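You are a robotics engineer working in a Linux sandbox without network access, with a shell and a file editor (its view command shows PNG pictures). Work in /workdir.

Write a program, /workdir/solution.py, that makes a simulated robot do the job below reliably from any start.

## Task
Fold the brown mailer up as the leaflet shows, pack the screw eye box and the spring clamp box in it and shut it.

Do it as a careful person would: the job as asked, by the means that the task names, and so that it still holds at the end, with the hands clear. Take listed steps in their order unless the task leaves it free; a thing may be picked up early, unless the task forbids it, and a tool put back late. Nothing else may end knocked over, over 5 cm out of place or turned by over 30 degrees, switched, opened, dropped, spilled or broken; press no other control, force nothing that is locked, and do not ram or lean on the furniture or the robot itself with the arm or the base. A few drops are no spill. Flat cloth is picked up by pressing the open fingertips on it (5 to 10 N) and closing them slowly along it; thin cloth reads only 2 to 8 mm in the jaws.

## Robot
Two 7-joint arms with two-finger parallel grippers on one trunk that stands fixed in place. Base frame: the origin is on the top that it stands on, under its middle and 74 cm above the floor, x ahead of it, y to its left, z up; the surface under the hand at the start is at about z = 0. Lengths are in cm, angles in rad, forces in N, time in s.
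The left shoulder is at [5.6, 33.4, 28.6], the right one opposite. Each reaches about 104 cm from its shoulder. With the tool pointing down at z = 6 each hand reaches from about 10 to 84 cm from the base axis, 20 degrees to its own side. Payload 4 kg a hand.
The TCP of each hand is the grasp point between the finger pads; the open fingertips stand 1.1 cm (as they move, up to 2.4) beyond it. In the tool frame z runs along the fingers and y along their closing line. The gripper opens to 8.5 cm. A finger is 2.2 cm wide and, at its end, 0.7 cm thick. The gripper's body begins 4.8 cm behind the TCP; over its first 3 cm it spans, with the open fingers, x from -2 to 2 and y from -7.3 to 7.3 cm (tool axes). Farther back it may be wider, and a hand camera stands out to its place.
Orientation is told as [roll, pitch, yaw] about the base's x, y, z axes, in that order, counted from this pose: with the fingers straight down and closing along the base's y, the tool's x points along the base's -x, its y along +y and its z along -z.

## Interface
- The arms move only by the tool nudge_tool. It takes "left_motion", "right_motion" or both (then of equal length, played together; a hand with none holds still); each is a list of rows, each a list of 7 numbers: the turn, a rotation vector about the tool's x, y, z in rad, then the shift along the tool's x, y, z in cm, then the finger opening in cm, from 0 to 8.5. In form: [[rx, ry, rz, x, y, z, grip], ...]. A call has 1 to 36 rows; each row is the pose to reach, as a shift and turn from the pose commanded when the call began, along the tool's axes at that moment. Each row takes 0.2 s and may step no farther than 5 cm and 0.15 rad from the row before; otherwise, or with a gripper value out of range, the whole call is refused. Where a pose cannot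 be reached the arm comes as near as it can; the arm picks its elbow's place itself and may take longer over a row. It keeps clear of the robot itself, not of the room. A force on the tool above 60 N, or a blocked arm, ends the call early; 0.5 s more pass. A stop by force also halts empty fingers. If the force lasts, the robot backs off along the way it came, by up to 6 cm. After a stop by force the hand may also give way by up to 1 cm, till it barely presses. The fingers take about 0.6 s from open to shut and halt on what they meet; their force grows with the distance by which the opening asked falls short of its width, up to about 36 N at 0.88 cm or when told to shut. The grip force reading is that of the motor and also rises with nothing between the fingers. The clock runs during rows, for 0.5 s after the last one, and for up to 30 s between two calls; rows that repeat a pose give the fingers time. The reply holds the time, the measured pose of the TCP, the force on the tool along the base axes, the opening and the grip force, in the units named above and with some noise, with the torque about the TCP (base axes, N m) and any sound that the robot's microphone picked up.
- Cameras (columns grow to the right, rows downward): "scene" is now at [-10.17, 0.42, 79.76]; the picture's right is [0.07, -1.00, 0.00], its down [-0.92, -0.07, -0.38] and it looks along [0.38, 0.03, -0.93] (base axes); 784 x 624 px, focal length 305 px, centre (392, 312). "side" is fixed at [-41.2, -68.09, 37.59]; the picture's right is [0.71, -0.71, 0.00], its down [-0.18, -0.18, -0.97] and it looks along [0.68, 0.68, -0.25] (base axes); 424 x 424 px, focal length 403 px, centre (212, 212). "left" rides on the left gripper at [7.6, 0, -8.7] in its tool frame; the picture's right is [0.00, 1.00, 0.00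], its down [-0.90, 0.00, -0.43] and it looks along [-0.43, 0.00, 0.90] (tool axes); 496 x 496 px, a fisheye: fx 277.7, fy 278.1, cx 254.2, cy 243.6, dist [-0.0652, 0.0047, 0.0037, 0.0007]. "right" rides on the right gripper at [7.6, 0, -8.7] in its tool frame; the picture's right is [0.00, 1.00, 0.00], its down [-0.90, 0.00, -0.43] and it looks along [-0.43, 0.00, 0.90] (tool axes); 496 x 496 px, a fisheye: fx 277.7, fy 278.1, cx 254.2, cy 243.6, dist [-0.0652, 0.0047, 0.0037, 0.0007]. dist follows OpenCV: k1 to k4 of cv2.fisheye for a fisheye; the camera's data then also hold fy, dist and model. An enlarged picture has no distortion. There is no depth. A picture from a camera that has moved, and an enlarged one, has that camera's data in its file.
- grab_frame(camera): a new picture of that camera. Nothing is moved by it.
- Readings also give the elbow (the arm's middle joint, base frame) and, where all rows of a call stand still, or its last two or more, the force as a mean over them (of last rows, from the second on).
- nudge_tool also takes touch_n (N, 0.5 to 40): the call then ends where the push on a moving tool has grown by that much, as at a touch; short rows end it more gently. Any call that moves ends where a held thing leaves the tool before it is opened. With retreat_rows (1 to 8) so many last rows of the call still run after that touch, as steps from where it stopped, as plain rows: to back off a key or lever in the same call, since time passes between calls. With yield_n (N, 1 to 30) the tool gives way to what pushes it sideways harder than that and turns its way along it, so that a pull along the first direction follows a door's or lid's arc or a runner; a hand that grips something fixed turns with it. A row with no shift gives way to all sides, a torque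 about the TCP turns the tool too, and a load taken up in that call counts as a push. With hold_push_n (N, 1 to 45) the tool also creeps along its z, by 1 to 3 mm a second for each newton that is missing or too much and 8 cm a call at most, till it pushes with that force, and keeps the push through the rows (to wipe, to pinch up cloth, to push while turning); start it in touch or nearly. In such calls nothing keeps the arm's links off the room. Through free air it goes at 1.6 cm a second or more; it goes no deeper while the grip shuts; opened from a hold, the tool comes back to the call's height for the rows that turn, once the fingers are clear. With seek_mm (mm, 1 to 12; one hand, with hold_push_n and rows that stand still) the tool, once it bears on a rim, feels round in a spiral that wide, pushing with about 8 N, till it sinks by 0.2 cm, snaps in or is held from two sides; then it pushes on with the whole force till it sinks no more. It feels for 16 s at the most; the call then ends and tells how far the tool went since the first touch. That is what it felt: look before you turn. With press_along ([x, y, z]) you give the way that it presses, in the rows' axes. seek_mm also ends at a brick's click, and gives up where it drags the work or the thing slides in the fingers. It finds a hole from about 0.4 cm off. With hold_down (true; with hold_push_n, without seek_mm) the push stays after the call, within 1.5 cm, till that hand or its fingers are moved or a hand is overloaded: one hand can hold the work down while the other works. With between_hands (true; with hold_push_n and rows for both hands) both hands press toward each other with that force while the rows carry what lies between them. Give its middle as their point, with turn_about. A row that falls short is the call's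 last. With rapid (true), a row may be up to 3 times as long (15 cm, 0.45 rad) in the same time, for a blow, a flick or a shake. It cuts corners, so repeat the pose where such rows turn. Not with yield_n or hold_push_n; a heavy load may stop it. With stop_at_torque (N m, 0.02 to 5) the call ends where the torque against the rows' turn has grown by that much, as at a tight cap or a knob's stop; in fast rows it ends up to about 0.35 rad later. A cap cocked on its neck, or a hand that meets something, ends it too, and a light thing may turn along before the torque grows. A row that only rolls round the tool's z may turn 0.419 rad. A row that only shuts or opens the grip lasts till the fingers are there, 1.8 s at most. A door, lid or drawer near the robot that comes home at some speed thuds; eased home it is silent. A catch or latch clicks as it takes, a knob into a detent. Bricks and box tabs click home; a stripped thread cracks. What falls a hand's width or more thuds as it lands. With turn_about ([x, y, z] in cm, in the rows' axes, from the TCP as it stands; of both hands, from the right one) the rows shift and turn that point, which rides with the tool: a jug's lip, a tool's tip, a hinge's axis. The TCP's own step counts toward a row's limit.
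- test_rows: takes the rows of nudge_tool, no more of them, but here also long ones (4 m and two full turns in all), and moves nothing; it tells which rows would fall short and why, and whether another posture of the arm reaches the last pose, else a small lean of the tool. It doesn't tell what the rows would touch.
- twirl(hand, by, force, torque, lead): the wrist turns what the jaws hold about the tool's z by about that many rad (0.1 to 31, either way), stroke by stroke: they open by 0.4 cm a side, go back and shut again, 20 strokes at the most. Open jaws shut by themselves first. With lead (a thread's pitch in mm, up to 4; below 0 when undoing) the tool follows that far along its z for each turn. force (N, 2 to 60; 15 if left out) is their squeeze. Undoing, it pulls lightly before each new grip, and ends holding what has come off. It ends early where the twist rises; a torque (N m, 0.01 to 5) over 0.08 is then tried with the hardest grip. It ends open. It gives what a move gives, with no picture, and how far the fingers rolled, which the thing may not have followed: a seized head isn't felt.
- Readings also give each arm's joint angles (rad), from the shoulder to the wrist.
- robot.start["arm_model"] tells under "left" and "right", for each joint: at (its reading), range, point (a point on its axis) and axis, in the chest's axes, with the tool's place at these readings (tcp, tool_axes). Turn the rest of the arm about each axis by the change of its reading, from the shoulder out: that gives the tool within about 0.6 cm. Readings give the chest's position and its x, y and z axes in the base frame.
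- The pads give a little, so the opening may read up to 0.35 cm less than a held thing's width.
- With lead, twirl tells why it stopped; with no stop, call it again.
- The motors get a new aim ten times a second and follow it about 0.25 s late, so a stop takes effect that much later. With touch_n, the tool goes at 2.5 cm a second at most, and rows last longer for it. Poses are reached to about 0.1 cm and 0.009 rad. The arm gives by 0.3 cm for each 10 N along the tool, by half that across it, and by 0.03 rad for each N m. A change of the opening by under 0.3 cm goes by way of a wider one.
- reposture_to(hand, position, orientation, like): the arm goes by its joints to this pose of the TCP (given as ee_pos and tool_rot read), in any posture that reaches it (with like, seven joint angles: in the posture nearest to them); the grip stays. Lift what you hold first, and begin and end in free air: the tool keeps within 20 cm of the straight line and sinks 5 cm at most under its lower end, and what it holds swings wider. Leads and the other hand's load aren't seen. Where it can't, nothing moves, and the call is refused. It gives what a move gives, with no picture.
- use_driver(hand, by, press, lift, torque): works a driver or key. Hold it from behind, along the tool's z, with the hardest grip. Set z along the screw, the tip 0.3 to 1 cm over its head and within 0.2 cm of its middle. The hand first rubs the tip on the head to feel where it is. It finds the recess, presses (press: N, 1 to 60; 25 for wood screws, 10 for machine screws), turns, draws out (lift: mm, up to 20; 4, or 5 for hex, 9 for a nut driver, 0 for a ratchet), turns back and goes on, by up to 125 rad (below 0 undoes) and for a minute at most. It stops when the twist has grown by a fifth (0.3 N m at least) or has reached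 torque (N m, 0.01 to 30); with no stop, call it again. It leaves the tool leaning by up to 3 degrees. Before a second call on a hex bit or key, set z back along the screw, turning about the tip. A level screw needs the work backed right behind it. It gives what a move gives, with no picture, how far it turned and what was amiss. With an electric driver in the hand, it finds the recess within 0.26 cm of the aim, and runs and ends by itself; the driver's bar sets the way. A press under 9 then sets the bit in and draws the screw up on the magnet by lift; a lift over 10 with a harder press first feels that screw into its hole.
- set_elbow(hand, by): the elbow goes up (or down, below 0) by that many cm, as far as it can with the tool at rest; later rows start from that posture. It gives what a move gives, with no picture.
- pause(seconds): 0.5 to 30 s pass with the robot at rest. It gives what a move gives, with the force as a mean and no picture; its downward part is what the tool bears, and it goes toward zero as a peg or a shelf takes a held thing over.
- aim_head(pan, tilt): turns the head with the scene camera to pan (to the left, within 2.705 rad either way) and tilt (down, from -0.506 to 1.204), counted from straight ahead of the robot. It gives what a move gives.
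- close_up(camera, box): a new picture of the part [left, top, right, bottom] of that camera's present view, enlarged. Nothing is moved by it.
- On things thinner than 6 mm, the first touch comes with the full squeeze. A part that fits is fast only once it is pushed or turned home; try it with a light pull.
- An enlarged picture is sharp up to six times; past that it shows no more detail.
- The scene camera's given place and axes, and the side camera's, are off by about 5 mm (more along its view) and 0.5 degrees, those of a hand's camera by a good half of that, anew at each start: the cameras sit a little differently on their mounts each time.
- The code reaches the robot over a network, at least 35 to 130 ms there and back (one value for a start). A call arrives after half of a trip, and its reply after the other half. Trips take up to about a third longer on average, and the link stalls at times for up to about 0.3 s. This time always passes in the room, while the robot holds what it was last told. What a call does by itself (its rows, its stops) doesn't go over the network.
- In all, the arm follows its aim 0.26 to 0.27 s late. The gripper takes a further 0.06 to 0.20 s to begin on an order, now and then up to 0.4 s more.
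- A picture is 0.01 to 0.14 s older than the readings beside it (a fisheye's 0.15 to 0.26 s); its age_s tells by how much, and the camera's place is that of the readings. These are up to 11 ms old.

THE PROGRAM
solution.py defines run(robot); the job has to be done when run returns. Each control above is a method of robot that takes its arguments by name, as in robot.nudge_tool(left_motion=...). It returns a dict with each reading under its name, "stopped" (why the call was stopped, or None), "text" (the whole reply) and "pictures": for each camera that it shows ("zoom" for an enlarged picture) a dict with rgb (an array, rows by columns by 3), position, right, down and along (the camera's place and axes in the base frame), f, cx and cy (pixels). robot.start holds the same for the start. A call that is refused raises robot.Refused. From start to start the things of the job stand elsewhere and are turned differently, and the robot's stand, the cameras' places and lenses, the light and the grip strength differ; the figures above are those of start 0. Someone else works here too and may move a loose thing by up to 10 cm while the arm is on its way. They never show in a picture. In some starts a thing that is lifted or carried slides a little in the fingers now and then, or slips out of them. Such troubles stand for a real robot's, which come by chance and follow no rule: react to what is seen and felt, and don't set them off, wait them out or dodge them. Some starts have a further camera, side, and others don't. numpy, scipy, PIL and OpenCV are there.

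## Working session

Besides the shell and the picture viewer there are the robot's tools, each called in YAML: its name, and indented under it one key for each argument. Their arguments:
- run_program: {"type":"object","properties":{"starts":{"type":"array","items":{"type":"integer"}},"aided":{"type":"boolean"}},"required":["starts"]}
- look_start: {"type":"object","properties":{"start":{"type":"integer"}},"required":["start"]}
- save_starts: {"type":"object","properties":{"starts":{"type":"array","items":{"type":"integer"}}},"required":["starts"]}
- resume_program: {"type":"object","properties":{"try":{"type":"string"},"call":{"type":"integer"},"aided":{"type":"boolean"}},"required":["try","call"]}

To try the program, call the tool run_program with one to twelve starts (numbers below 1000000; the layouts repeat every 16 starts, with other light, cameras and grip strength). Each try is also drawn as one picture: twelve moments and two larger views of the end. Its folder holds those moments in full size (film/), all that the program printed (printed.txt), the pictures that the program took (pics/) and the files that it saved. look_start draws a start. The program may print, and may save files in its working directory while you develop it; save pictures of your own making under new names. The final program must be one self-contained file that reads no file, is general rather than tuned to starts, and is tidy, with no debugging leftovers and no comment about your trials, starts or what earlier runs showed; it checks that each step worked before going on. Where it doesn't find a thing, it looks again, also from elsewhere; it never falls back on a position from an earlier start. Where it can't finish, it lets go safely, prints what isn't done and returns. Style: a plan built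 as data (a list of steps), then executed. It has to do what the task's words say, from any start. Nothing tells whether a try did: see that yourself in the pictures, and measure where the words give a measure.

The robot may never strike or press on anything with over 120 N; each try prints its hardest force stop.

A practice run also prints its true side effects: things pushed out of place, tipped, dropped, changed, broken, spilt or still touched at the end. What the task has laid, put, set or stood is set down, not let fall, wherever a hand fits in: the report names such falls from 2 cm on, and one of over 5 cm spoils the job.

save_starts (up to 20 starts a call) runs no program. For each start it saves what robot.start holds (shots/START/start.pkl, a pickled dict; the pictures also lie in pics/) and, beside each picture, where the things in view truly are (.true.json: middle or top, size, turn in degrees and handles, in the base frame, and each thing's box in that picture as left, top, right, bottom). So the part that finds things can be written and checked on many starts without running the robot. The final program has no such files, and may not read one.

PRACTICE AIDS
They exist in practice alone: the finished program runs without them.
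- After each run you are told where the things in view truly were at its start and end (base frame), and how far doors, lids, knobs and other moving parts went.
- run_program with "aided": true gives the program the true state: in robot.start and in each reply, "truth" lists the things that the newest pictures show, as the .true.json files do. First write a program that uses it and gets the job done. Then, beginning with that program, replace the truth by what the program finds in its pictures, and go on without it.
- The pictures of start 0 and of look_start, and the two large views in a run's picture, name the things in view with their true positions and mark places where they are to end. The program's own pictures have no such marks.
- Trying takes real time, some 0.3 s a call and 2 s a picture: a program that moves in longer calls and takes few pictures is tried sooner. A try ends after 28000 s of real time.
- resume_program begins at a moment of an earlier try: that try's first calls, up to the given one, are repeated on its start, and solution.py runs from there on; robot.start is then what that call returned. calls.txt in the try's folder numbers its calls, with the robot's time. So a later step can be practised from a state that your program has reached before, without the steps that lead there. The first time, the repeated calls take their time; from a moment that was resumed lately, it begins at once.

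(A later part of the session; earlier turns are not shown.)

```bash
cd /workdir; cat lib.py geo.py
```

```text
import numpy as np, cv2, json
from scipy.spatial.transform import Rotation as Rot
np.set_printoptions(precision=2,suppress=True,linewidth=200)
R0=np.diag([-1.,1,-1]); D=np.radians
def A(*a): return np.array(a,float)
def rz(a): return Rot.from_euler('z',a,degrees=True).as_matrix()
def ry(a): return Rot.from_euler('y',a,degrees=True).as_matrix()
def rx(a): return Rot.from_euler('x',a,degrees=True).as_matrix()
def tip(g): return 1.1+np.sqrt(5.75**2-(g/2-0.57)**2)-4.42
def down(cam): return rz(cam+180)@R0   # camera toward heading cam
class Bot:
    def __init__(s,robot):
        s.r=robot; s.last=robot.start; s.cmd={}; s.g={}
        s.o=A(0,0,0); s.F=np.eye(3); s.n=0; s.shots=[]
        for h in('left','right'):
            s.sync(h); s.g[h]=float(np.clip(s.last[h+'_grip_width'],0,8.5))
            if s.last[h+'_gripper_force']>8 or s.g[h]<0.15: s.g[h]=0.
    def meas(s,h):
        return A(*s.last[h+'_ee_pos']),Rot.from_euler('xyz',s.last[h+'_tool_rot']).as_matrix()@R0
    def sync(s,h): s.cmd[h]=s.meas(h)
    def force(s,h): return s.F.T@A(*s.last[h+'_ft_force'])
    def at(s,h,cmd=False):
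        p,R=s.cmd[h] if cmd else s.meas(h)
        return s.F.T@(p+R[:,2]*tip(s.g[h])-s.o), s.F.T@R
    def move(s,left=None,right=None,v=4.0,w=0.14,quiet=False,**kw):
        """waypoints (tip position, R, grip) in the work frame"""
        W={h:x for h,x in(('left',left),('right',right)) if x is not None}
        W={h:([x] if isinstance(x,tuple) else list(x)) for h,x in W.items()}
        n=max(len(x) for x in W.values())
        cur={h:(*s.at(h,True),s.g[h]) for h in W}; rows={h:[] for h in W}
        for i in range(n):
            nx={}
            for h in W:
                q=W[h][min(i,len(W[h])-1)]; q=tuple(q)+(None,)*(3-len(q))
                nx[h]=tuple(c if a is None else (np.array(a,float)) for a,c in zip(q,cur[h]))
            rv={h:Rot.from_matrix(cur[h][1].T@nx[h][1]).as_rotvec() for h in W}
            k=max(max(int(np.ceil(np.linalg.norm(nx[h][0]-cur[h][0])/v-1e-6)),int(np.ceil(np.linalg.norm(rv[h])/w)),int(np.ceil(abs(nx[h][2]-cur[h][2])/3)),1) for h in W)
            for j in range(1,k+1):
                t=j/k
                for h in W:
                    g=float(cur[h][2]*(1-t)+nx[h][2]*t); R=s.F@cur[h][1]@Rot.from_rotvec(rv[h]*t).as_matrix()
                    rows[h].append((s.o+s.F@(cur[h][0]*(1-t)+nx[h][0]*t)-R[:,2]*tip(g),R,g))
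            cur=nx
        N=len(next(iter(rows.values())))
        for a in range(0,N,36):
            arg={}
            for h in W:
                p0,Q=s.cmd[h]
                arg[h+'_motion']=[[*map(float,Rot.from_matrix(Q.T@R).as_rotvec()),*map(float,Q.T@(p-p0)),float(np.clip(g,0,8.5))] for p,R,g in rows[h][a:a+36]]
            s.last=s.r.nudge_tool(**arg,**kw); s.n+=1
            old=dict(s.cmd)
            for h in W:
                p,R,g=rows[h][a:a+36][-1]; s.cmd[h]=(p,R); s.g[h]=g
            s.extra()
            if "on the row's line" in s.last['text']:
                for h in W:
                    P=[old[h]]+[r[:2] for r in rows[h][a:a+36]]; m=s.meas(h)[0]
                    C=[(P[i][0]*(1-t)+P[i+1][0]*t,P[i][1]@Rot.from_rotvec(Rot.from_matrix(P[i][1].T@P[i+1][1]).as_rotvec()*t).as_matrix()) for i in range(len(P)-1) for t in np.linspace(0,1,11)]
                    s.cmd[h]=min(C,key=lambda c:np.linalg.norm(c[0]-m))
            elif s.last['stopped'] or 'out of reach' in s.last['text'] or 'hold_push_n' in kw or 'yield_n' in kw:
                for h in W: s.sync(h)
            if s.last['stopped']: break
        if not quiet: s.say(*W)
        return s.last['stopped']
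    def extra(s):
        with open('q.txt','a') as f:
            for h in('left','right'): print(int(h=='left'),*s.last[h+'_ee_pos'],*s.last[h+'_tool_rot'],*s.last[h+'_joint angles'],*s.last[h+'_elbow'],file=f)
        for l in s.last['text'].split('\n'):
            if not l.startswith(('clock','left_','right_','chest','head pan','left joints','right joints','stops so far','touch')) and 'as at a touch' not in l: print('   !',l[:230])
    def say(s,*hs):
        print(f"#{s.n} t={s.last['clock']}",*[f"{h[0].upper()} {s.at(h)[0]} e{s.at(h)[0]-s.at(h,True)[0]} F{s.force(h).round(1)}{(s.F.T@A(*s.last[h+'_torque'])*100).round(0) if getattr(s,'tq',0) else ''} g{s.last[h+'_grip_width']}" for h in hs or('left','right')])
    def pause(s,t=0.5):
        s.last=s.r.pause(seconds=t); s.n+=1; s.extra(); s.say()
    def truth(s,fresh=False):
        if fresh: s.T=s.r.grab_frame(camera='scene')['truth']; s.n+=1
        else: s.T=s.last['truth']
        return {t['name'].replace('brown mailer ',''):t for t in s.T}
    def frame(s,fresh=False):
        m=s.truth(fresh)['brown mailer']; s.o=A(*m['centre'][:2],0); s.F=rz(m['yaw'])
    def angles(s,tag='',fresh=False,eps=0.5):
        T=s.truth(fresh); m=T.get('brown mailer',{})
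        print('  >',tag,m.get('centre'),m.get('yaw'),m.get('tilt'),' '.join(''.join(w[0] for w in k.split()).upper()+f"={t['now']:.0f}" for k,t in sorted(T.items()) if abs(t.get('now',0))>eps and not any(x in k for x in getattr(s,'skip',()))))
    def shot(s,cam='scene',c=(0,3,3),r=24,tag=''):
        k=s.r.start['pictures'].get(cam) or s.__dict__.get('k'+cam)
        if k is None:
            k=s.__dict__['k'+cam]=s.r.grab_frame(camera=cam)['pictures'][cam]; s.n+=1
        if cam in('left','right'): im=s.r.grab_frame(camera=cam)['pictures'][cam]['rgb']
        else:
            P=s.o+s.F@A(*c)-k['position']; z=P@k['along']; x=P@k['right']/z*k['f']+k['cx']; y=P@k['down']/z*k['f']+k['cy']; d=r/z*k['f']
            H,Wd=k['rgb'].shape[:2]
            im=s.r.close_up(camera=cam,box=[int(max(0,x-d)),int(max(0,y-d*H/Wd)),int(min(Wd,x+d)),int(min(H,y+d*H/Wd))])['pictures']['zoom']['rgb']
        s.n+=1
        im=cv2.resize(np.ascontiguousarray(im[...,::-1]),(int(400*im.shape[1]/im.shape[0]),400),interpolation=cv2.INTER_AREA)
        o=np.zeros((400,500,3),'u1'); o[:,:min(500,im.shape[1])]=im[:,:500]
        cv2.putText(o,f'{s.n} {tag}',(3,18),0,0.6,(0,255,255),2); s.shots.append(o)
        L=s.shots+[o*0]*(-len(s.shots)%3)
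        cv2.imwrite('sheet.jpg',np.vstack([np.hstack(L[i:i+3]) for i in range(0,len(L),3)]))

def fing(p,R,g,side,off=0.):
    """waypoint that puts the inner tip edge of the finger on tool side +-y at p"""
    return (A(*p)-R[:,1]*side*(g/2+off),R,g)
def T(cam,lu=0,lv=0): return rx(-lv)@ry(lu)@down(cam)
def pad(p,R,g,n): return (A(*p)+np.sign(R[:,1]@A(*n))*R[:,1]*g/2,R,g)
def sind(a): return np.sin(D(a))
def cosd(a): return np.cos(D(a))
def hold(b,h,u,v,R,g=0,N=30,z=None):
    b.move(**{h:([((u,v,z),R,g)] if z else [])+[((u,v,1.5),R,g),((u,v,0.6),)]},quiet=True)
    b.move(**{h:[((u,v,0.2),)]*3},hold_push_n=N,hold_down=True)
def J(b): print('   q',*[A(*b.last[h+'_joint angles']) for h in('left','right')])
def carry(b,h,x,y,yaw,dz=0,**kw):
    p,R=b.at(h,True); y0=np.degrees(np.arctan2(b.F[1,0],b.F[0,0])); d=b.F.T@(A(x,y,0)-b.o); a=(yaw-y0+180)%360-180
    b.move(**{h:[(d*t+rz(a*t)@p+A(0,0,dz*(t<1)),rz(a*t)@R) for t in np.linspace(0,1,2+int(abs(a)/7))]},**kw)
    b.o=A(x,y,0); b.F=rz(yaw)
SH={'left':A(6,33,28.6),'right':A(6,-33,28.6)}
def wrap(a): return (a+180)%360-180
def hdg(v): return np.degrees(np.arctan2(v[1],v[0]))
def go(b,h,p,R,g=None,z=22,end=True):
    p=A(*p); p0,Q=b.at(h,True)
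    az=lambda p,R:hdg(b.o+b.F@(p-R[:,2]*33)-SH[h])
    h0,h1=hdg(Q[:,0]),hdg(R[:,0]); j=wrap(az(p,R)-hdg(b.F@R[:,0]))
    est=wrap(az(p,R)-az(p0,Q))-(j-np.degrees(b.last[h+'_joint angles'][6])*(1 if h=='left' else -1)); d=est+wrap(h1-h0-est)
    a,c=A(*p0[:2],max(z,p0[2])),A(*p[:2],z); n=int(abs(d)/60)+1
    W=[(a,Q)]+[(a+(c-a)*i/n,down(h0+d*i/n),g) for i in range(1,n)]+[(c,R,g)]+[(p,R,g)]*end
    return b.move(**{h:W},v=7,w=0.3,rapid=True)
def press(b,h,u,v,R,g,z,N):
    b.move(**{h:[((u,v,z+1),R,g),((u,v,z+0.3),),((u,v,z-N/40),)]},quiet=True)
    f=b.force(h)[2]; b.move(**{h:[((u,v,z-N/40-(N-f)/35),)]})
def off(b,h,dz=3):
    b.move(**{h:[(b.at(h,True)[0]+A(0,0,dz),)]},quiet=True); b.sync(h)
I=np.interp
def wallpt(t,th,u,s,n=0):
    """t=+1 back, -1 front; s up the wall, n toward the inside"""
    return A(u,t*(5.4+s*cosd(th)-n*sind(th)),0.15+s*sind(th)+n*cosd(th))
def earwp(sg,t,e,th,d=3.4,offs=1.3,z=2.4):
    p=wallpt(t,th,sg*(9+d*cosd(e)+offs*sind(e)),2.2,d*sind(e)-offs*cosd(e)); p[2]=z
    return (p,T(90-90*sg,sg*I(e,[40,100],[20,0]),-I(e,[10,80],[0,12])) if t>0 else T(90-90*sg,0,-5),0)
# offline geometry: card point cloud, hand distance field
from lib import *
I=np.interp
def poly(P,s=0.3):
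    P=np.array(P,np.float32); lo,hi=P.min(0),P.max(0)
    G=[(x,y) for x in np.arange(lo[0],hi[0],s) for y in np.arange(lo[1],hi[1],s) if cv2.pointPolygonTest(P,(float(x),float(y)),False)>0]
    for a,c in zip(P,np.roll(P,-1,0)): G+=list(np.linspace(a,c,int(np.linalg.norm(a-c)/s*1.5)+2))
    G=np.array(G); return np.c_[G,np.full(len(G),0.15)]
def rect(a,b,c,d): return [(a,c),(b,c),(b,d),(a,d)]
PAN={'B':(None,None,None,poly(rect(-9.3,9.3,-5.4,5.4))),
 'FW':('B',(0,-5.4),(-1,0),poly(rect(-9,9,-10.8,-5.4))),'BW':('B',(0,5.4),(1,0),poly(rect(-9,9,5.4,10.9))),
 'L':('BW',(0,10.9),(1,0),poly(rect(-8.2,8.2,10.9,21.3))),'TF':('L',(0,21.3),(1,0),poly([(-7.7,21.3),(7.7,21.3),(7.7,24.3),(7.1,25.4),(6,26),(-6,26),(-7.1,25.4),(-7.7,24.3)]))}
for n,s in(('R',1),('L',-1)):
    m=lambda P,t=1:poly([(s*x,t*y) for x,y in P]); ear=[(9,5.7),(13.85,5.7),(13.85,9.1),(11.4,10.5),(9,10.6)]
    PAN[n+'FE']=('FW',(s*9,0),(0,-s),m(ear,-1)); PAN[n+'BE']=('BW',(s*9,0),(0,-s),m(ear))
    PAN[n+'LW']=('L',(s*8.2,0),(0,-s),m([(8.2,11.1),(9.5,11.4),(10.5,12.2),(12.7,15.5),(12.7,18.9),(8.2,20.5)]))
    PAN[n+'OW']=('B',(s*9.3,0),(0,-s),m(rect(9.3,14.8,-5.5,5.5))); PAN[n+'WT']=(n+'OW',(s*14.8,0),(0,-s),m(rect(14.8,15.5,-5.3,5.3)))
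    PAN[n+'IW']=(n+'WT',(s*15.5,0),(0,-s),m([(15.5,-5.1),(20.6,-4.8),(20.6,-3.8),(20.9,-3.8),(20.9,-1.85),(20.6,-1.85),(20.6,1.85),(20.9,1.85),(20.9,3.8),(20.6,3.8),(20.6,4.8),(15.5,5.1)]))
def place(k,P,ang):
    while PAN[k][0]:
        par,o,ax,_=PAN[k]; o=A(*o,0.15); P=Rot.from_rotvec(A(*ax,0)*D(ang.get(k,0))).apply(P-o)+o; k=par
    return P
def card(**ang): return {k:place(k,v[3],ang) for k,v in PAN.items()}
def parts(g):
    t=tip(g); o=g/2; kn=(I(g,[0,4,8.5],[5.55,6.4,6.8]),I(g,[0,4,8.5],[8.9,9.7,10.0])); L={}
    for n,s in(('+',1),('-',-1)):
        L['pad'+n]=('b',(0,s*(o+.325),1.95),(1.1,.325,1.95)); L['fin'+n]=('b',(0,s*(o+.95),2.45),(.8,.3,1.75))
        L['fol'+n]=('c',(s*(o+.6),4.3),(s*(o+2.1),5),.55,1.35); L['cpl'+n]=('c',(s*(o+2.1),5),(s*kn[0],kn[1]),.6,1.4)
        L['ink'+n]=('c',(s*(o+.6),4.3),(s*1.3,7.5+t),.55,1.85); L['drv'+n]=('c',(s*kn[0],kn[1]),(s*3,8.5+t),.6,1.4)
    L['palm']=('c',(-1.3,7.6+t),(1.3,7.6+t),2.8,1.75); L['body']=('z',3.75,10.2+t,14+t); L['wrist']=('z',4.7,14+t,34+t)
    L['bbox']=('b',(-4.2,0,10.35+t),(1.1,1.7,1.85)); L['cam']=('b',(8.05,0,10.05+t),(1.65,1.7,1.65)); L['mod']=('b',(5.5,0,15.3+t),(2.2,4.3,1.3))
    return L
def sdf(P,p,R,g):
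    Q=(P-p)@R*A(1,1,-1); out={}
    def comb(*d): d=np.stack(d,1); return np.linalg.norm(np.maximum(d,0),axis=1)+np.minimum(d.max(1),0)
    for k,q in parts(g).items():
        if q[0]=='b': out[k]=comb(*(abs(Q-q[1])-q[2]).T)
        elif q[0]=='z': out[k]=comb(np.hypot(Q[:,0],Q[:,1])-q[1],abs(Q[:,2]-(q[2]+q[3])/2)-(q[3]-q[2])/2)
        else:
            a,c=A(*q[1]),A(*q[2]); t=np.clip((Q[:,1:]-a)@(c-a)/((c-a)@(c-a)),0,1)
            out[k]=comb(np.linalg.norm(Q[:,1:]-a-t[:,None]*(c-a),axis=1)-q[3],abs(Q[:,0])-q[4])
    return out
def near(wp,m=0.5,tag='',**ang):
    S=[]
    for k,P in card(**ang).items():
        for n,d in sdf(P,A(*wp[0]),wp[1],wp[2]).items():
            if d.min()-0.15<m: S.append(f'{k}/{n}:{d.min()-0.15:.1f}')
    print(tag,A(*wp[0]),*S)
def fit(wp,k,dirn,gap=0,**ang):
    """slide the waypoint along dirn (from far) till the hand touches panel k"""
    P=place(k,PAN[k][3],ang); d=A(*dirn)/np.linalg.norm(dirn); p=A(*wp[0])-1.5*d
    for _ in range(12): p=p+d*(min(x.min() for x in sdf(P,p,wp[1],wp[2]).values())-0.15-gap)
    return (p,wp[1],wp[2])
def ear(sg,t,e,th,**kw):
    k='LR'[sg>0]+'FB'[t>0]+'E'; w=earwp(sg,t,e,th,**kw)
    return fit(w,k,(-sg*sind(e),-t*cosd(e),0),**{k:e,'FW':th,'BW':th})
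def bear(sg,e,th):
    E=[-15,0,25,50,70,90,120,160]
    g=I(e,E,[8.5,8.5,7,4.3,2,0,0,0]); lu=I(e,E,[13,13,13,12,8,3,0,0]); lv=I(e,E,[0,0,6,16,19,20,20,21]); d=I(e,E,[4.3,4.3,4.3,4.1,3.9,3.7,3.5,3.4])
    R=T(90-90*sg,sg*lu,-lv); p=wallpt(1,th,sg*(9+d*cosd(e)+1.0*sind(e)),2.2,d*sind(e)-1.0*cosd(e)); p[2]=1.8+g*sind(lv)*.8
    p=p-(g/2+0.3*(g>0))*R[:,1]*np.sign(R[1,1]); k='LR'[sg>0]+'BE'
    return fit((p,R,g),k,(-sg*sind(e),-cosd(e),0),**{k:e,'BW':th})
BE=[(15.8,9.4,1.8,8.5,17,-6,-30),(13.4,8.8,1.4,8.5,18,-6,-32),(13.2,5.2,1.2,8,18,-4,-10),(12.5,3.3,1.2,6,18,2,18),(11.3,2,1.5,4.5,12,11,50),(9.2,1.6,1.4,4,4,16,85),(7,1.7,1.2,4,0,17,90),(5.7,3.05,1,4,0,22,90)]
def bwp(sg,u,v,z,g,lu,lv,y): return pad((sg*u,v,z),T(90-90*sg-sg*y,sg*lu,-lv),g,(-sg*sind(y),-cosd(y),0))
def fear(sg,e):
    k='LR'[sg>0]+'FE'; p=earwp(sg,-1,e,90)[0]
    return fit((p,T(-90,sg*8,0),0),k,(-sg*sind(e),cosd(e),0),**{k:e,'FW':90})
```

```bash
cd /workdir && cat st.py; echo ------; cat close050.py; echo -----; cat mk last; ls old; ls runs | tail -20
```

```text
def ears(b,h,sg,th):
    M=lambda W,**k:b.move(**{h:W},**k)
    W=[bwp(sg,*r) for r in BE]; go(b,h,*W[0],z=12)
    for S in(W[1:4],W[4:7],W[7:]):
        M(S,v=2); b.angles()
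    b.pause(1.5)
    M([W[-2],W[-3],(W[-3][0]+A(0,-2.5,5),)],quiet=True); b.angles('rest')
    w=fear(sg,-25); M([(w[0]+A(0,0,5),w[1]),w],quiet=True)
    M([fear(sg,e) for e in(15,40,65,90,115,140,160)],v=2); b.pause(1.5)
    w=fear(sg,120); M([fear(sg,140),w,(w[0]+A(0,0,6),),((18*sg,-2,12),)],quiet=True); b.angles('rest')
def sideup(b,h,o,sg,piv):
    H,RH=b.at(o,True)
    def roll(a): P=A(-sg*piv,0,0); return (P+ry(-sg*a)@(H-P),ry(-sg*a)@RH,0)
    def W(E,l,dl=2.3,gap=0):
        R=T(-90,sg*l,-5); return (A(*E)+R[:,2]*dl+ry(sg*l)@A(sg*(1.25+gap),0,0),R,0)
    def E(f): return A(sg*(9.3+11.3*cosd(f)+0.15*sind(f)),-0.4,0.15+11.3*sind(f))
    a=np.degrees(np.arcsin(6/(20.6+piv)))
    b.move(**{o:[roll(a)],h:[((24*sg,-1,12),)]},quiet=True); go(b,h,*W((20.3*sg,-0.4,5.4),25,gap=1.2),z=12)
    b.move(**{h:[W((20.3*sg,-0.4,5.4),25)]}); b.angles()
    b.move(**{o:[roll(a/2),roll(0)],h:[W((19.9*sg,-0.4,5.5),25),W(E(30),25)]}); b.angles()
    b.move(**{h:[W(E(f),I(f,[30,80],[25,0])) for f in(45,60,75,90)]},v=2.5); b.angles()

def rollin(b,h,sg):
    R=T(-90,0,-7)
    for S in(((8.3,9.2,0),(6.3,8.2,0),(4.8,6.7,0),(5.2,6.6,5),(5.2,4.8,5),(5.2,3.2,4.6),(5.8,2.4,3.7),(7,2.2,2.5),(8,2.2,1.5),(8.6,2.2,0.7),(8.6,2.2,0.7)),):
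        b.move(**{h:[((sg*(q+g/2),-0.9,z),R,g) for q,z,g in S]},v=2); b.angles()
    b.move(**{h:[((sg*8.95,-0.9,2.2),R,2.5)]*2+[((sg*8.95,-0.9,7.5),),((sg*8.9,0.5,7.5),T(-90,0,-12),0)]},quiet=True)
    b.move(**{h:[((sg*8.9,0.5,6.4),),((sg*8.9,0.5,5.4),),((sg*8.9,0.5,5.4),),((sg*8.9,0.5,8),)]},v=1); b.angles()
def click(b,h,sg):
    R=T(-90,0,-7); M=lambda W,**k:b.move(**{h:W},**k)
    M([((sg*8.95,-0.9,2.2),R,0)]*2); b.angles()
    M([((sg*8.95,-0.9,2.2),R,2.5)]*2+[((sg*8.95,-0.9,7.5),),((sg*8.9,0.5,7.5),T(-90,0,-12),0)],quiet=True)
    M([((sg*8.9,0.5,6.4),),((sg*8.9,0.5,5.4),),((sg*8.9,0.5,5.4),),((sg*8.9,0.5,8),)],v=1); b.angles()
def wingwp(sg,e,lam=0):
    k='LR'[sg>0]+'LW'; d=I(e,[0,160],[3.9,3.3]); p=A(sg*(8.2+d*cosd(e)+1.3*sind(e)),5.4-d*sind(e)+1.3*cosd(e)-4.5*sind(lam),10)
    return fit((p,T(-90,sg*I(e,[30,100],[19,0]),-I(e,[0,40,80,160],[-4,4,14,16])),0),k,(-sg*sind(e),-cosd(e),0),**{k:e,'BW':90,'L':lam})
def wing(b,h,sg):
    M=lambda W,**k:b.move(**{h:W},**k)
    w=wingwp(sg,-20); M([((sg*15,0,11),w[1],0),(w[0]+A(3*sg,0,0),),w],quiet=True)
    for S in(((15,6),(40,8)),((65,5),(90,0)),((115,-4),(140,-8),(163,-10))):
        M([wingwp(sg,*e) for e in S],v=2); b.angles(fresh=True)
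    b.pause(1.5)
    w=wingwp(sg,80); M([wingwp(sg,135),wingwp(sg,105),w,(w[0]+A(3*sg,-3,2),)],quiet=True); b.angles('rest',True)
LH=A(0,5.4,5.65)
def lidf(lam,p,R): return LH+rx(lam)@A(*p),rx(lam)@R
def flapwp(sg,phi,lam=0,g=0,back=0):
    R=T(90-90*sg,55*sg); p=A(4*sg,0,2.3)-R[:,2]*back
    return (*lidf(lam,A(0,0,10.4)+rx(phi)@p,rx(phi)@R),g)
def wingp(sg,e,lam=0,g=0,back=0):
    R=T(90-90*sg,20*sg); Q=rz(-sg*e)
    return (*lidf(lam,A(8.2*sg,0,0)+Q@(A(2.6*sg,0,5.8)-R[:,2]*back),Q@R),g)
def ridge(sg,lam,phi,a=5,r=2.7,back=0,dg=0):
    p1=LH+rx(lam)@A(0,0.15,10.4-a); p2=LH+rx(lam)@(A(0,0,10.4)+rx(phi)@A(0,0.15,r)); d=p1-p2
    R=T(90-90*sg,0,-np.degrees(np.arctan2(d[2],d[1])))
    return ((p1+p2)/2+A(sg*0.,0,0)-R[:,2]*back,R,min(8.5,np.linalg.norm(d)+dg))
------
def run(robot):
    b=Bot(robot); b.frame(True); b.o=A(31,-13,0); b.F=rz(90); b.skip=('ear','inner','outer','top'); b.tq=1
    def L(W,**k): b.move(right=W,**k); b.angles()
    def S(): b.shot('side',r=12,c=(0,0,8))
    def out(sg): w=wingp(sg,90,44,2.5,4.2); return [wingp(sg,90,44,2.5)]*2+[w,(w[0]+A(7*sg,0,1),rx(-8)@w[1])]
    L(out(-1)+[((-15,-3,19),T(-90)),((-6,-1,19),T(180),8),ridge(-1,44,55,back=4,dg=.5),ridge(-1,45,58)])
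    RB=T(60,25,8)
    b.move(left=out(1)+[((17,0,12),T(-90),0),((15,8,9),T(10,15,0)),((8,8,3),RB),((1.5,6.9,2),RB)]); b.angles(fresh=True); J(b)
    for W in(((49,72),(53,87)),((57,100),(62,110)),((68,108),(75,100))):
        L([ridge(-1,*w) for w in W]); b.say('left')
    S()
    L([((0,-1.5,6.6),T(180),7.8),((0,-1.5,5.8),),((0,-1.5,5.8),)]); S()
    L([((0,-1.5,10),),((0,-3.5,10),T(180),0)]); L([((0,-3.5,6.5),),((0,-3.5,5.5),),((0,-3.5,5.5),)],v=1.5); L([((1,-3.5,12),)]); b.pause(3); b.angles(fresh=True); S()
-----
#!/bin/bash
(cat lib.py; grep -v '^from lib' geo.py; cat "$@") > solution.py; python3 -m py_compile solution.py
#!/bin/bash
d=$(ls -d runs/* | sort -V | tail -1); date +%T; echo $d; tail -${1:-1} $d/calls.txt | cut -c1-50; cp $d/sheet.jpg v/sheet.jpg 2>/dev/null
close050.py
geo.py
lib.py
st.py
034_start2
035_start2
036_start2
037_start2
038_start2
039_start2
040_start2
041_start2
042_start2
043_start2
044_start2
045_start2
046_start2
047_start2
048_start2
049_start2
050_start2
051_start0
051_start4
051_start8
```

```bash
cd /workdir && for n in 013 028 038 039 041 042 043 045 047; do echo "=== $n"; awk '/^def run/,0' runs/${n}_start2/solution.py; done
```

```text
=== 013
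def run(robot):
    b=Bot(robot); b.frame(); g=3.5
    Rr=T(180)
    def fw(a,r,dz,u=2.8,al=6): return pad((u,-5.4-r*cosd(a)-0.15*sind(a),dz+r*sind(a)),T(0,0,-al),g,(0,1,0))
    b.move(left=fw(0,7,3),quiet=True)
    hold(b,'right',-2.5,3,Rr,2,38)
    for push in(1.4,1.8,1.0):
        b.frame()
        b.move(left=fw(0,6.2,0.7),quiet=True)
        b.move(left=[fw(0,5.9,-0.15),fw(0,5.5-push,-0.15)],v=0.4); b.angles()
        b.move(left=[fw(a,5.5-push,-0.15+push*sind(a)) for a in range(4,21,4)],v=1); b.angles()
        b.move(left=[fw(a,5.5-push,-0.15+push*sind(a)) for a in range(24,45,4)],v=1); b.angles()
        b.move(left=[fw(35,5,0),fw(25,6.5,0),fw(0,6.5,0.3)],v=1.5,quiet=True); b.angles('free')
        if b.truth()['front wall']['now']>3: break
    else: return
    b.move(right=((-2.5,3,1.5),),left=fw(0,6.5,0.3,6,15),quiet=True)
    hold(b,'right',-6,1.5,Rr,2,35)
    b.move(left=[fw(15,5.0,-1.0,6,15)]+[fw(a,5.0,-1.0,6,15) for a in range(25,86,10)],v=1.5); b.angles()
    for top in(120,135):
        b.move(left=[fw(a,4.0,0.3,6,10) for a in np.linspace(95,top,4)],v=1.5); b.angles(top)
        b.move(left=[fw(a,4.0,0.3,6,20) for a in np.linspace(top-10,top-75,5)],v=1.5); b.angles('free')
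    b.shot('side',(0,0,5),18)
=== 028
def run(robot):
    b=Bot(robot); b.frame(); H,RH=b.at('left',True); I=np.interp
    def roll(a): P=A(14,0,0); return (P+ry(a)@(H-P),ry(a)@RH,0)
    def W(t,a,dl,push=0):
        s=t+a; R=T(180,0,I(s,[35,70],[18,4]))
        E=A(-10.2,-5.4+10.8*cosd(t)+14.8*cosd(s)-push,0.15+10.8*sind(t)+14.8*sind(s))
        up=-R[:,2] if s<86 else A(0,cosd(s),sind(s))
        return pad(E-up*dl,R,I(s,[20,60],[8.5,5]),(0,-1,0))
    b.move(left=[roll(9)])
    go(b,'right',*W(7,0,1.8,-1.5),z=10); J(b)
    b.move(right=[W(7,0,1.8,0.2)],v=1.5); b.angles()
    b.move(left=[roll(5),roll(0)],right=[W(12,0,1.8,0.2),W(18,0,1.8,0.2)],v=2); b.angles()
    b.move(right=[W(25,0,1.8,0.2),W(32,3,1.8,0.2),W(38,6,2,0.1)],v=2.5); b.angles()
    for a in(20,35,50):
        b.move(right=[W(43,a-7,2.2),W(43,a,2.2)],v=2); b.angles(fresh=a>40)
    b.move(right=[W(43,30,2.2,-1),W(30,20,2,-2),W(15,10,1,-2),W(0,8,1.5,-2)]); b.angles('rest')
    b.move(left=[((-6,-6,1.5),None,5),((-6,-6.3,8),)],quiet=True); b.frame()
    go(b,'left',(0,-1,8),T(-90,0,-25),5,z=12); press(b,'left',0,-0.5,T(-90,0,-25),5,0.75,25); b.frame(); b.angles()
    for S in((10,17,24,31),(40,50,60,70),(80,90,100),(110,120)):
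        b.move(right=[W(0,a,I(a,[30,80],[1.8,3]),-1*(a==10)) for a in S],v=3); b.angles(fresh=S[0]>60)
    b.pause(3); b.shot('side')
    b.move(right=[W(0,a,3) for a in(105,90,75,60)]+[W(0,50,1),W(0,50,-4)]); b.angles('rest',True)
=== 038
def run(robot):
    b=Bot(robot); b.frame(True); R=T(180)
    def W(t,th,r): return (wallpt(t,th,-3,r,-0.15)+A(0,t*I(th,[90,135],[1.25,0.65]),0),R,0)
    b.move(right=[((-10,9,23),R,0),((-3,12,23),),W(1,76,18)]+[W(1,a,17.5) for a in(90,105,120,128)]+[W(1,133,12),W(1,134,6)],v=3); b.angles()
    for a in(141,148,155,162):
        b.move(right=[W(1,a,6)]*2); b.angles()
        if b.force('right')[2]>34: break
    b.pause(3)
    b.move(right=[W(1,134,6),W(1,131,12)]+[W(1,a,17.5) for a in(126,112,100,88,76)]+[((-3,12,23),),((-3,-8,23),)],v=3); b.angles('rest',True)
    b.move(right=[((-3,-8.5,3.5),)]+[W(-1,a,I(a,[90,130],[3.5,4.6])) for a in(90,105,120,134)],v=3); b.angles()
    for a in(144,154,164):
        b.move(right=[W(-1,a,4.6)]*2); b.angles()
        if b.force('right')[2]>34: break
    b.pause(3)
    b.move(right=[W(-1,a,4.4) for a in(130,110,90,70)]+[((-3,-9,10),)],v=3); b.angles('rest',True)
=== 039
def run(robot):
    b=Bot(robot); b.frame(True)
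    off(b,'left',8); b.move(right=[((-18,-7,14),)],quiet=True); b.frame(True)
    b.move(left=[((17,-6.3,9),T(0),5),((5.5,-5.5,8),),((5.5,-5.4,1.4),),((5.5,-5.4,1.4),None,2),((5.5,-5.4,1.4),None,0)],quiet=True); b.frame()
    carry(b,'left',31,15,90,v=3); b.frame()
    ears(b,'right',-1,88); sideup(b,'right','left',-1,20.6); rollin(b,'right',-1)
    b.shot(r=16)
=== 041
def run(robot):
    b=Bot(robot); b.frame(); R=T(-90,0,-14)
    b.move(right=[((-8.8,1,8),R,0)],quiet=True)
    for z in(5.7,5.2):
        b.move(right=[((-8.8,1,z),)]*2,v=1); b.angles()
    b.pause(1); print(b.last['text'][-300:],[k for k in b.last if not k.startswith(('left','right'))])
    b.move(right=[((-8.8,1,8),)]); b.angles()
    go(b,'right',(-3,10.5,18),T(180),0,z=24)
    b.move(right=[((-3,6.2,18),)]*2,v=2); b.angles(fresh=True)
    b.move(right=[((-3,9,18),),((-3,9,24),)]); b.angles(fresh=True)
    go(b,'right',(-8.8,1,8),R,0,z=24)
    b.move(right=[((-8.8,1,5.3),)]*2,v=1); b.angles()
    b.move(right=[((-8.8,1,8),)]); b.angles()
=== 042
def run(robot):
    b=Bot(robot); b.frame()
    go(b,'right',(-5.5,-5.4,1.4),T(180),4,z=9)
    b.move(right=[(None,None,2),(None,None,0)],quiet=True); b.move(left=[(None,None,4)]*2+[((5.5,-5.4,10),)],quiet=True); b.frame(True)
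    carry(b,'right',31,-13,90,v=3); b.frame()
    ears(b,'left',1,88); sideup(b,'left','right',1,9.4); rollin(b,'left',1)
    b.move(left=[((16,-5,14),)],quiet=True); carry(b,'right',26,0,90,v=3); b.frame(); b.shot(r=14)
=== 043
def run(robot):
    b=Bot(robot); b.frame(); click(b,'left',1); b.skip=('ear','inner','outer','top')
    wing(b,'left',1); b.shot(r=16,c=(0,3,8)); b.shot('side',r=16,c=(0,3,8))
=== 045
def run(robot):
    b=Bot(robot); b.frame(); b.skip=('ear','inner','outer','top'); h='left'; sg=1; b.tq=1
    M=lambda W,**k:b.move(**{h:W},**k)
    b.angles(fresh=True)
    go(b,h,(12,0,25),T(0,20),3,z=25); M([flapwp(1,0,g=3,back=7),flapwp(1,0,g=3)]); J(b)
    M([flapwp(1,0)]*2); b.angles()
    for S in((15,30),(45,60),(75,90),(100,112)):
        M([flapwp(1,a) for a in S]); b.angles(); J(b)
    b.shot('side',r=16,c=(4,3,12)); b.pause(1.5)
    for S in((100,85),(70,60),(50,40),(30,20),(10,0)):
        M([flapwp(1,a) for a in S]); b.angles()
    M([flapwp(1,0,g=3)]*2+[flapwp(1,0,g=3,back=7)]); b.angles(fresh=True); b.shot('side',r=16,c=(4,3,12))
=== 047
def run(robot):
    b=Bot(robot); b.frame(True); b.skip=('ear','inner','outer','top'); b.tq=1; h='left'
    def L(W,**k): b.move(left=W,**k); b.angles()
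    def M(W,**k): b.move(left=[wingp(1,*w) for w in W],right=[wingp(-1,*w) for w in W],**k); b.angles()
    def S(): b.shot('side',r=12,c=(0,0,8))
    L([flapwp(1,90),flapwp(1,66),flapwp(1,66,g=2.5),flapwp(1,66,g=2.5),flapwp(1,66,g=2.5,back=8)])
    b.move(right=[(None,None,3)]*2+[((-5.4,-5.4,6.5),),((-14,-8,9),)],quiet=True)
    M([(0,0,3,7),(0,0,3)]); M([(0,)]*2)
    M([(15,),(30,),(45,),(60,),(75,),(93,)]); S()
    M([(93,10),(93,20),(92,33),(90,44)]); S(); J(b)
    L([wingp(1,90,44,2.5)]*2+[wingp(1,90,44,2.5,9)])
    go(b,h,*ridge(1,44,55,back=4,dg=.5),z=19); L([ridge(1,44,55)]); S(); J(b)
    b.move(right=[wingp(-1,90,44,2.5)]*2+[wingp(-1,90,44,2.5,12)]); b.angles(fresh=True)
    for W in(((47,70),(51,85)),((55,100),(60,110)),((66,111),(71,108))):
        L([ridge(1,*w) for w in W]); S()
```

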